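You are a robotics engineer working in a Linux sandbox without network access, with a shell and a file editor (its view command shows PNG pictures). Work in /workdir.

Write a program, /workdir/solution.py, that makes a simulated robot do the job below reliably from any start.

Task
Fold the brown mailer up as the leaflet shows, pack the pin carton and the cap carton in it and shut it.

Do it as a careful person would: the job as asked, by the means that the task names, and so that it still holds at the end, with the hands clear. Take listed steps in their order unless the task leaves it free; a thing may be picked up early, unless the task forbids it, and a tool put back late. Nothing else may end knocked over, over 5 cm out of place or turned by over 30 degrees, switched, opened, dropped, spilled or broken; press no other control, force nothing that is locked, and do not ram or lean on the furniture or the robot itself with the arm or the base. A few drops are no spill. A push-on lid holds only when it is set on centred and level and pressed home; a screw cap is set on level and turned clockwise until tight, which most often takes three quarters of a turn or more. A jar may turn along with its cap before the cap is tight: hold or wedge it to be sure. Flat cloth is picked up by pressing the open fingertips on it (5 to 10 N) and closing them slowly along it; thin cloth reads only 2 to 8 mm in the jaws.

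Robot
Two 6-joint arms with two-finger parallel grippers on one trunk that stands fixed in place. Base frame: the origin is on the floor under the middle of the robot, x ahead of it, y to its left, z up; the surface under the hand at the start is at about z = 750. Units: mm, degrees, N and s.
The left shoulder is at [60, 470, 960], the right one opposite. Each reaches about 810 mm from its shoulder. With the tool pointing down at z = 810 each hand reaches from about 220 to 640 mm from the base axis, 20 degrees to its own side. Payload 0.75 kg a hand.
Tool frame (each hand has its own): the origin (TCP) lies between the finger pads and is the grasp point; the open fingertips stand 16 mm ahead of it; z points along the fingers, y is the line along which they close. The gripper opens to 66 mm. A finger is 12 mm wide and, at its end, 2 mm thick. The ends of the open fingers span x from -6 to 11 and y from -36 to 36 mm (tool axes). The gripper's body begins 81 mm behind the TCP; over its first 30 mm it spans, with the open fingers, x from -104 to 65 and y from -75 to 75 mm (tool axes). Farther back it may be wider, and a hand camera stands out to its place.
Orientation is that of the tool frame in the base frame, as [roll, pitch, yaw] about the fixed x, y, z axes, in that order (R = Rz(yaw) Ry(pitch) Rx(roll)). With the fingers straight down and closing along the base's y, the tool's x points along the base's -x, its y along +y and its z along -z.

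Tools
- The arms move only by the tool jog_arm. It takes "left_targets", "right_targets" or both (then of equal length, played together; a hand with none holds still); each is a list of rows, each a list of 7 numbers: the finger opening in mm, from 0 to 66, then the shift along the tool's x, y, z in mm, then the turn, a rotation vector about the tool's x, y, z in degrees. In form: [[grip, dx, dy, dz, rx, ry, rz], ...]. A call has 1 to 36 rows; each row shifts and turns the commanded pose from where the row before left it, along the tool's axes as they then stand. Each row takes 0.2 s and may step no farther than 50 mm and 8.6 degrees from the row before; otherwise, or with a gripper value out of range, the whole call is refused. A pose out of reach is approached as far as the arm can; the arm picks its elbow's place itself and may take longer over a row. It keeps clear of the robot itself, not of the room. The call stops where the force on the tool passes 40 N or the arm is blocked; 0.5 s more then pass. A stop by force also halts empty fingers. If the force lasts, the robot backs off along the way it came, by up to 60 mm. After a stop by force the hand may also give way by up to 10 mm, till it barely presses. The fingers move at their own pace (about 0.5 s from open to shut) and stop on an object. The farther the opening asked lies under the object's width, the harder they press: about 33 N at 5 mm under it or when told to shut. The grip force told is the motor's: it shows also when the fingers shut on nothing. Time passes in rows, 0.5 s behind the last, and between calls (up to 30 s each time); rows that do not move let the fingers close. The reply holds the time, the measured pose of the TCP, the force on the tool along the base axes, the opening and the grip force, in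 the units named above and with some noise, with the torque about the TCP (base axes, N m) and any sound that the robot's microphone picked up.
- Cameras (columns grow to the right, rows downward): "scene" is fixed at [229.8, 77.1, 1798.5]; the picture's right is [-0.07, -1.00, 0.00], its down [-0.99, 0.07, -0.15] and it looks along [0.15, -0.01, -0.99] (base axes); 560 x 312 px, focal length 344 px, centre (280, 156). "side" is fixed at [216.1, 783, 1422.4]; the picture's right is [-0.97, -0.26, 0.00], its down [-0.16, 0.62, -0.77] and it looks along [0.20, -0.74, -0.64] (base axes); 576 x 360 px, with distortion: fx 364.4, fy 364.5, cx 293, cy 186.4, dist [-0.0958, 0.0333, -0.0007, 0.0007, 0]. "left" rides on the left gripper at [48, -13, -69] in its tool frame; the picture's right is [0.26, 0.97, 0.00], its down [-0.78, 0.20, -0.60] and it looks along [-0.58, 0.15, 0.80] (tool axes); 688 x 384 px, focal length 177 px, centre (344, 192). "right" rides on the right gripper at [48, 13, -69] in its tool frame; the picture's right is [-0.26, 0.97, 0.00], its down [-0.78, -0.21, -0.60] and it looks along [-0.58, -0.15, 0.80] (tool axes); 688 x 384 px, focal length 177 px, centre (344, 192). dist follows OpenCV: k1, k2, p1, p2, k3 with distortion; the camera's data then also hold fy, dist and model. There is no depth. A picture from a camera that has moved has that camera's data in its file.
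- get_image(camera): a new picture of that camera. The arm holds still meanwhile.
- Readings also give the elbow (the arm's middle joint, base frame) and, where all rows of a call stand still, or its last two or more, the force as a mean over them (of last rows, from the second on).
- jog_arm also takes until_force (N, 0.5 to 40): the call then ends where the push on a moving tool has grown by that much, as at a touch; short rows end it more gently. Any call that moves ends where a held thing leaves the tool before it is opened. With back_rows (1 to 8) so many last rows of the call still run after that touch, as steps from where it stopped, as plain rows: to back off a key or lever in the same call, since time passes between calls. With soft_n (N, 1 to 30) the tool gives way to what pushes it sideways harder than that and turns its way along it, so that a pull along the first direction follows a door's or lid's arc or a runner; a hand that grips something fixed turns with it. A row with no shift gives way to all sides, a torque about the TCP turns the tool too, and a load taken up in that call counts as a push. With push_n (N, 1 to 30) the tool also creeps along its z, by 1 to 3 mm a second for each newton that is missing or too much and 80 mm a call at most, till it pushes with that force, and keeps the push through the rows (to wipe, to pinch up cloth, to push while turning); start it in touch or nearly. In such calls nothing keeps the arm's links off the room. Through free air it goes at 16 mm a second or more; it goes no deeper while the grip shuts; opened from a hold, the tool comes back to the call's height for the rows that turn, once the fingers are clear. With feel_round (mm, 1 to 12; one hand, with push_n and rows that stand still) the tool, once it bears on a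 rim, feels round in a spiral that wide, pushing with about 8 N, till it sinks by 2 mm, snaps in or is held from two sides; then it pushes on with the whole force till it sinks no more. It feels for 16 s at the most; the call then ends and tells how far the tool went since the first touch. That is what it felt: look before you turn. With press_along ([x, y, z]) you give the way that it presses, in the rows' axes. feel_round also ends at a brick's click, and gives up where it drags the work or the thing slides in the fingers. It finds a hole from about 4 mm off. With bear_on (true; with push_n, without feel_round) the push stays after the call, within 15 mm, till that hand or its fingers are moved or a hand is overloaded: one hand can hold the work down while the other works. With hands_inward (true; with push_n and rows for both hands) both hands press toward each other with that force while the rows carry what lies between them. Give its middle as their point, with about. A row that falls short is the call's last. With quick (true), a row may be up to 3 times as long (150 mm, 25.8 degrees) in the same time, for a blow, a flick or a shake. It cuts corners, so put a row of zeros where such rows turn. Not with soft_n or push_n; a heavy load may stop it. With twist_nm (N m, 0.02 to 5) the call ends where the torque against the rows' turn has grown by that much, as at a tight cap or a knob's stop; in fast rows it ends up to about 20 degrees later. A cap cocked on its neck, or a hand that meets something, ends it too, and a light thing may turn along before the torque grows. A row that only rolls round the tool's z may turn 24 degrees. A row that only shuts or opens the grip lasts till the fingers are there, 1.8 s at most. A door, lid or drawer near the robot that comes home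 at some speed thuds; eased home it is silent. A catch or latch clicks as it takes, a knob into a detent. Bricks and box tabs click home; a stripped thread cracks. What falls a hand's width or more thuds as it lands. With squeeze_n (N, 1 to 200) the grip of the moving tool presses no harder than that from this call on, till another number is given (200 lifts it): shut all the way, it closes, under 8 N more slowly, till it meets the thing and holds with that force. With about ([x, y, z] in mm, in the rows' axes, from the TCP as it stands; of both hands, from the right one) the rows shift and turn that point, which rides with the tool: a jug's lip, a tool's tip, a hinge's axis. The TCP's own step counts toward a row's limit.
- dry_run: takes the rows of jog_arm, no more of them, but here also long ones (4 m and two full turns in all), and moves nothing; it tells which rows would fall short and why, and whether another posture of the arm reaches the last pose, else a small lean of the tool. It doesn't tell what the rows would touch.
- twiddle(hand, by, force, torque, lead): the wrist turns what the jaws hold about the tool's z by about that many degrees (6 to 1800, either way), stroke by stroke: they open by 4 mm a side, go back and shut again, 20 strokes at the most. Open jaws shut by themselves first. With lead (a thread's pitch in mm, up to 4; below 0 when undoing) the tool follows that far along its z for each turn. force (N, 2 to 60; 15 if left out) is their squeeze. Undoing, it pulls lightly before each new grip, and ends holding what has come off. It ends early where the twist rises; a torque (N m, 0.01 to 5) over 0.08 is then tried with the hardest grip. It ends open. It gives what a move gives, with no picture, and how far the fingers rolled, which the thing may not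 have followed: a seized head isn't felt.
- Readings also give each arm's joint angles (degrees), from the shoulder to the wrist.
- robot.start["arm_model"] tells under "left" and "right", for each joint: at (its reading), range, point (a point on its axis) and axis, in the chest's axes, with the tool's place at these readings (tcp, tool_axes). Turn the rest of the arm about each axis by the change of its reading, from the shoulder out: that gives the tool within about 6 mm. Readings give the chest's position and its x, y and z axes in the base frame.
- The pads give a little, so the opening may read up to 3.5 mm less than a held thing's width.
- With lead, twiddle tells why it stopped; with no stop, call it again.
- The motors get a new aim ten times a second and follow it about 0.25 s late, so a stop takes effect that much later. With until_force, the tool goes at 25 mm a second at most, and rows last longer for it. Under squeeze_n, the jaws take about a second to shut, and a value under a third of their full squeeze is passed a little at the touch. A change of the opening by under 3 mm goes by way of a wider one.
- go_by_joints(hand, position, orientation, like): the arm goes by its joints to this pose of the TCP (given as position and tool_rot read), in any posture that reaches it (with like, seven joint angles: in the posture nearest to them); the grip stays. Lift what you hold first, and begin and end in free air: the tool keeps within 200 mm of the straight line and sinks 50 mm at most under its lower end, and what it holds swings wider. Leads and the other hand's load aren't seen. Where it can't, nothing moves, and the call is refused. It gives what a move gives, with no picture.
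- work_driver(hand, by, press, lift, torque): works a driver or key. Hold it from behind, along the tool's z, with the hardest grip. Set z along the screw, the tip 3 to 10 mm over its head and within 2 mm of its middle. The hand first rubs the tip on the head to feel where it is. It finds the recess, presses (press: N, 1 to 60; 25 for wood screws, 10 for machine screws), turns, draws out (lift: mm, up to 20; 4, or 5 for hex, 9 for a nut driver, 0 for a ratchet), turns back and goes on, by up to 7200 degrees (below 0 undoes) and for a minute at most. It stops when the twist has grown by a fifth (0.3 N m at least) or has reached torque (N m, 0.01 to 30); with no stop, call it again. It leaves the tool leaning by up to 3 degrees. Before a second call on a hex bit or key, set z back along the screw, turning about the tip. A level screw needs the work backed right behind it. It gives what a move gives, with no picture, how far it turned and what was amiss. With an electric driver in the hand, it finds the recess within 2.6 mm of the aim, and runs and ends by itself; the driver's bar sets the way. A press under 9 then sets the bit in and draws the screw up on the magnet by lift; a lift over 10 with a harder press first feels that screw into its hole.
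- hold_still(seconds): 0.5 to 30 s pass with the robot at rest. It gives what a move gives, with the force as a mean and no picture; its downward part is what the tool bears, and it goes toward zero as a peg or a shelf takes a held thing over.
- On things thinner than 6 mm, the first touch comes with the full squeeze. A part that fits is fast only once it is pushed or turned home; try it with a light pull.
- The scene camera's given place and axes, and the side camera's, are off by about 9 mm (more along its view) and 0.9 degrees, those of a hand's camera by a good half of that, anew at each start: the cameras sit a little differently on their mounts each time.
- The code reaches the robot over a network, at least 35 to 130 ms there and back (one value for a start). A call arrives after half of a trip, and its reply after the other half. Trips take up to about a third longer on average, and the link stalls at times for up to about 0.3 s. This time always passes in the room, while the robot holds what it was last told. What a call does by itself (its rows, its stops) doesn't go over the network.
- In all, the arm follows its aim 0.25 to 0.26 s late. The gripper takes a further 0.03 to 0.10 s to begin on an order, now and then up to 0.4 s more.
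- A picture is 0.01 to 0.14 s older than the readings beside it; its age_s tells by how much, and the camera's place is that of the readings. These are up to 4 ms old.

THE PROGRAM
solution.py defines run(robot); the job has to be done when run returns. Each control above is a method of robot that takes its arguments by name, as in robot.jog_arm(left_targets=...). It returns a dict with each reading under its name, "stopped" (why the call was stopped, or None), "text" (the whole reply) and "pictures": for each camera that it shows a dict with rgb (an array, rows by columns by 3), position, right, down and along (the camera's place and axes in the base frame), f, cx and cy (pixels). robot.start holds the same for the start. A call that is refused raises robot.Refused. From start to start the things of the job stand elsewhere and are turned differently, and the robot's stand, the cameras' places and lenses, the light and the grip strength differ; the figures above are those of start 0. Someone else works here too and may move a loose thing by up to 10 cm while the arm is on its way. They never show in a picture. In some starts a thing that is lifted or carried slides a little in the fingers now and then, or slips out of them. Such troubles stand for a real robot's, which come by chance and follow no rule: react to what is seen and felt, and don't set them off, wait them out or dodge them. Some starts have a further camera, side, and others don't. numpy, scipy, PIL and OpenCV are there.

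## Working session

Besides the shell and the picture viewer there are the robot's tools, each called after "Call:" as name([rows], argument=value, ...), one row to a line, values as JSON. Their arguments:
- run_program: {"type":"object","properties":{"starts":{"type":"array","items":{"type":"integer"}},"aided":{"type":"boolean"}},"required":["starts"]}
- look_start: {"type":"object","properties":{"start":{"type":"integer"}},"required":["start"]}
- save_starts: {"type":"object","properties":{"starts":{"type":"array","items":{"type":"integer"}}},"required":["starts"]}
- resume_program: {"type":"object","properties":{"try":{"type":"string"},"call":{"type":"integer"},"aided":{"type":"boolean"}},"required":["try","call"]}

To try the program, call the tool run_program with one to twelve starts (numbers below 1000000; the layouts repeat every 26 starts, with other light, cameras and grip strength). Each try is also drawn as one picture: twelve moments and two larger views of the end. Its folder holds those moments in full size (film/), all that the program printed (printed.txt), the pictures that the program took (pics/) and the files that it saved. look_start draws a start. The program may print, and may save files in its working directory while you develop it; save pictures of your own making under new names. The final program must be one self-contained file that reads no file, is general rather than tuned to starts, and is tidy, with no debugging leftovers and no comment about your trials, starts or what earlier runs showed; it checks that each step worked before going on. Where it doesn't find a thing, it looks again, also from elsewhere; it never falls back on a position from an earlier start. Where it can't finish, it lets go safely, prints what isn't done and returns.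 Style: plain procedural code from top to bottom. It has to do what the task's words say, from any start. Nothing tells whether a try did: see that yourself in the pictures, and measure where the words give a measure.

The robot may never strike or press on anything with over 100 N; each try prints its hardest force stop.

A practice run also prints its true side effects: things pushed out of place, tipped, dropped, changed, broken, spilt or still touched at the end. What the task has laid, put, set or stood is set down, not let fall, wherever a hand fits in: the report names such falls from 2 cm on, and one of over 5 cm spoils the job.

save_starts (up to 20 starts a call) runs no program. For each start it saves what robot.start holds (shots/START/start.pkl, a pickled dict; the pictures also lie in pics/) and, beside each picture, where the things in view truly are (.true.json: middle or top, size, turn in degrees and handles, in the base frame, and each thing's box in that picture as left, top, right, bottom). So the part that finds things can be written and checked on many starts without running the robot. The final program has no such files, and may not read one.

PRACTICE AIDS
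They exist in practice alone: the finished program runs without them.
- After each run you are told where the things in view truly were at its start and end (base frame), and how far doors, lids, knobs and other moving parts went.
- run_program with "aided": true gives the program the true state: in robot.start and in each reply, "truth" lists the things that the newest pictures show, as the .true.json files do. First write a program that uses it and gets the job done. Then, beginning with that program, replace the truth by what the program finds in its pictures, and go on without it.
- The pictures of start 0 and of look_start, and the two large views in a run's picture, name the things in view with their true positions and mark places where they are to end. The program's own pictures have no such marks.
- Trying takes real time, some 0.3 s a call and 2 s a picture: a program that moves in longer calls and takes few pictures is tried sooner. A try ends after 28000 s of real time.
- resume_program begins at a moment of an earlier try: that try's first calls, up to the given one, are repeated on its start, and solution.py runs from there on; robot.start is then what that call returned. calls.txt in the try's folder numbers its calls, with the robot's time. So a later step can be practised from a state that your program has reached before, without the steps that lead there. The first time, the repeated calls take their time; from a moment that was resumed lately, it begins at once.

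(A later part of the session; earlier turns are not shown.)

View /workdir/view/ends_087_scene.png

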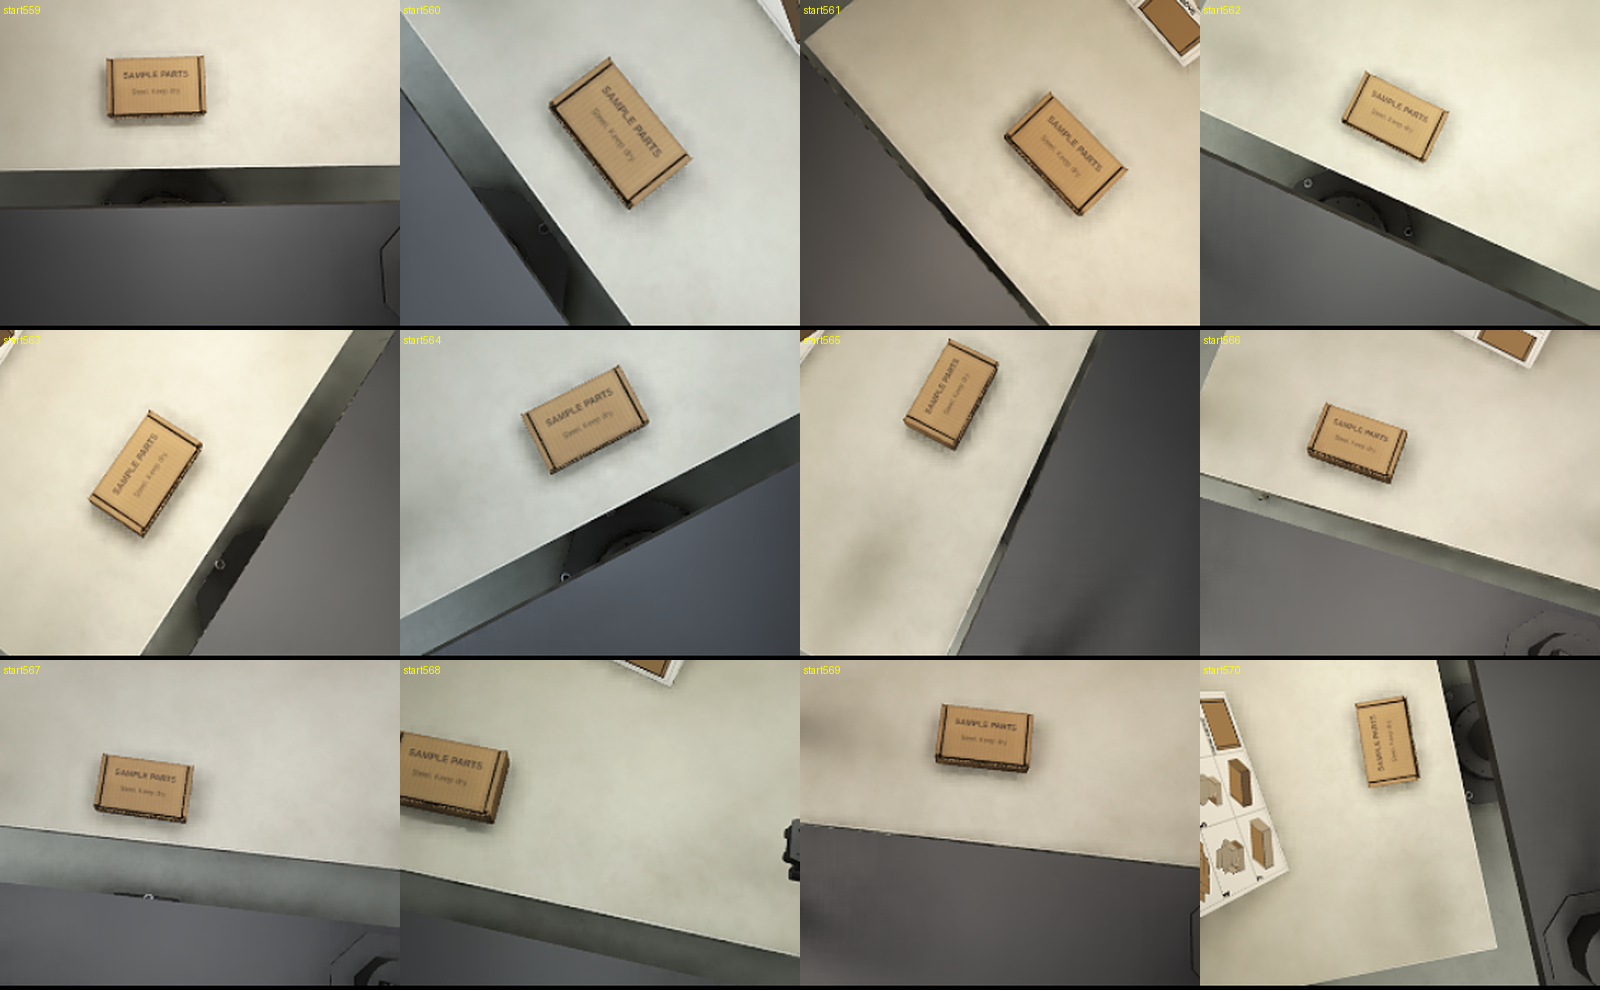

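View /workdir/view/ends_087_hand.png

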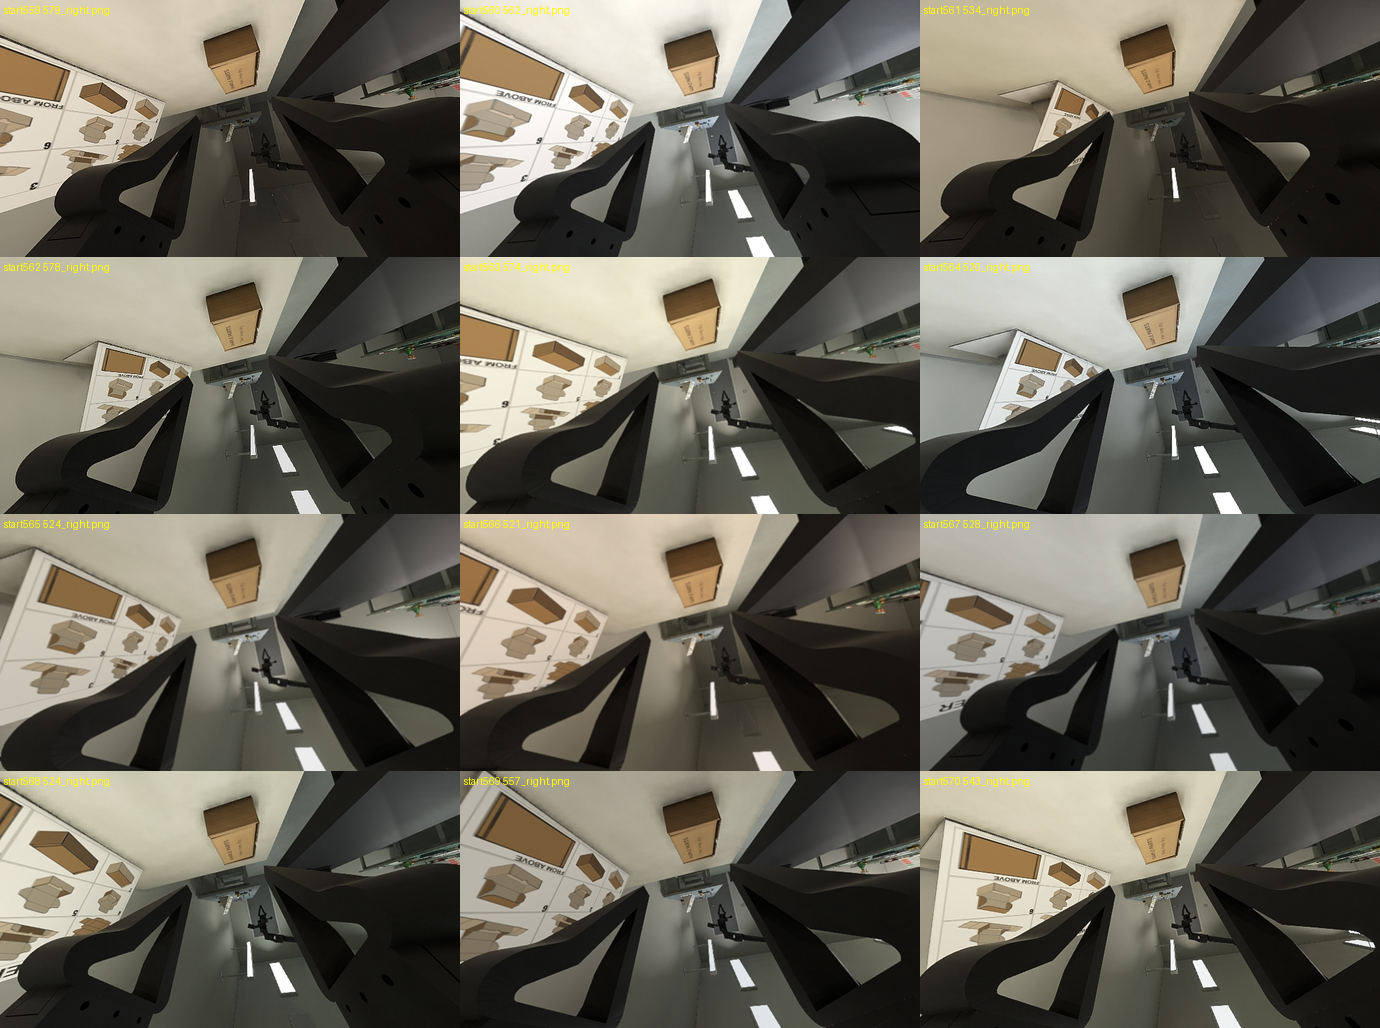

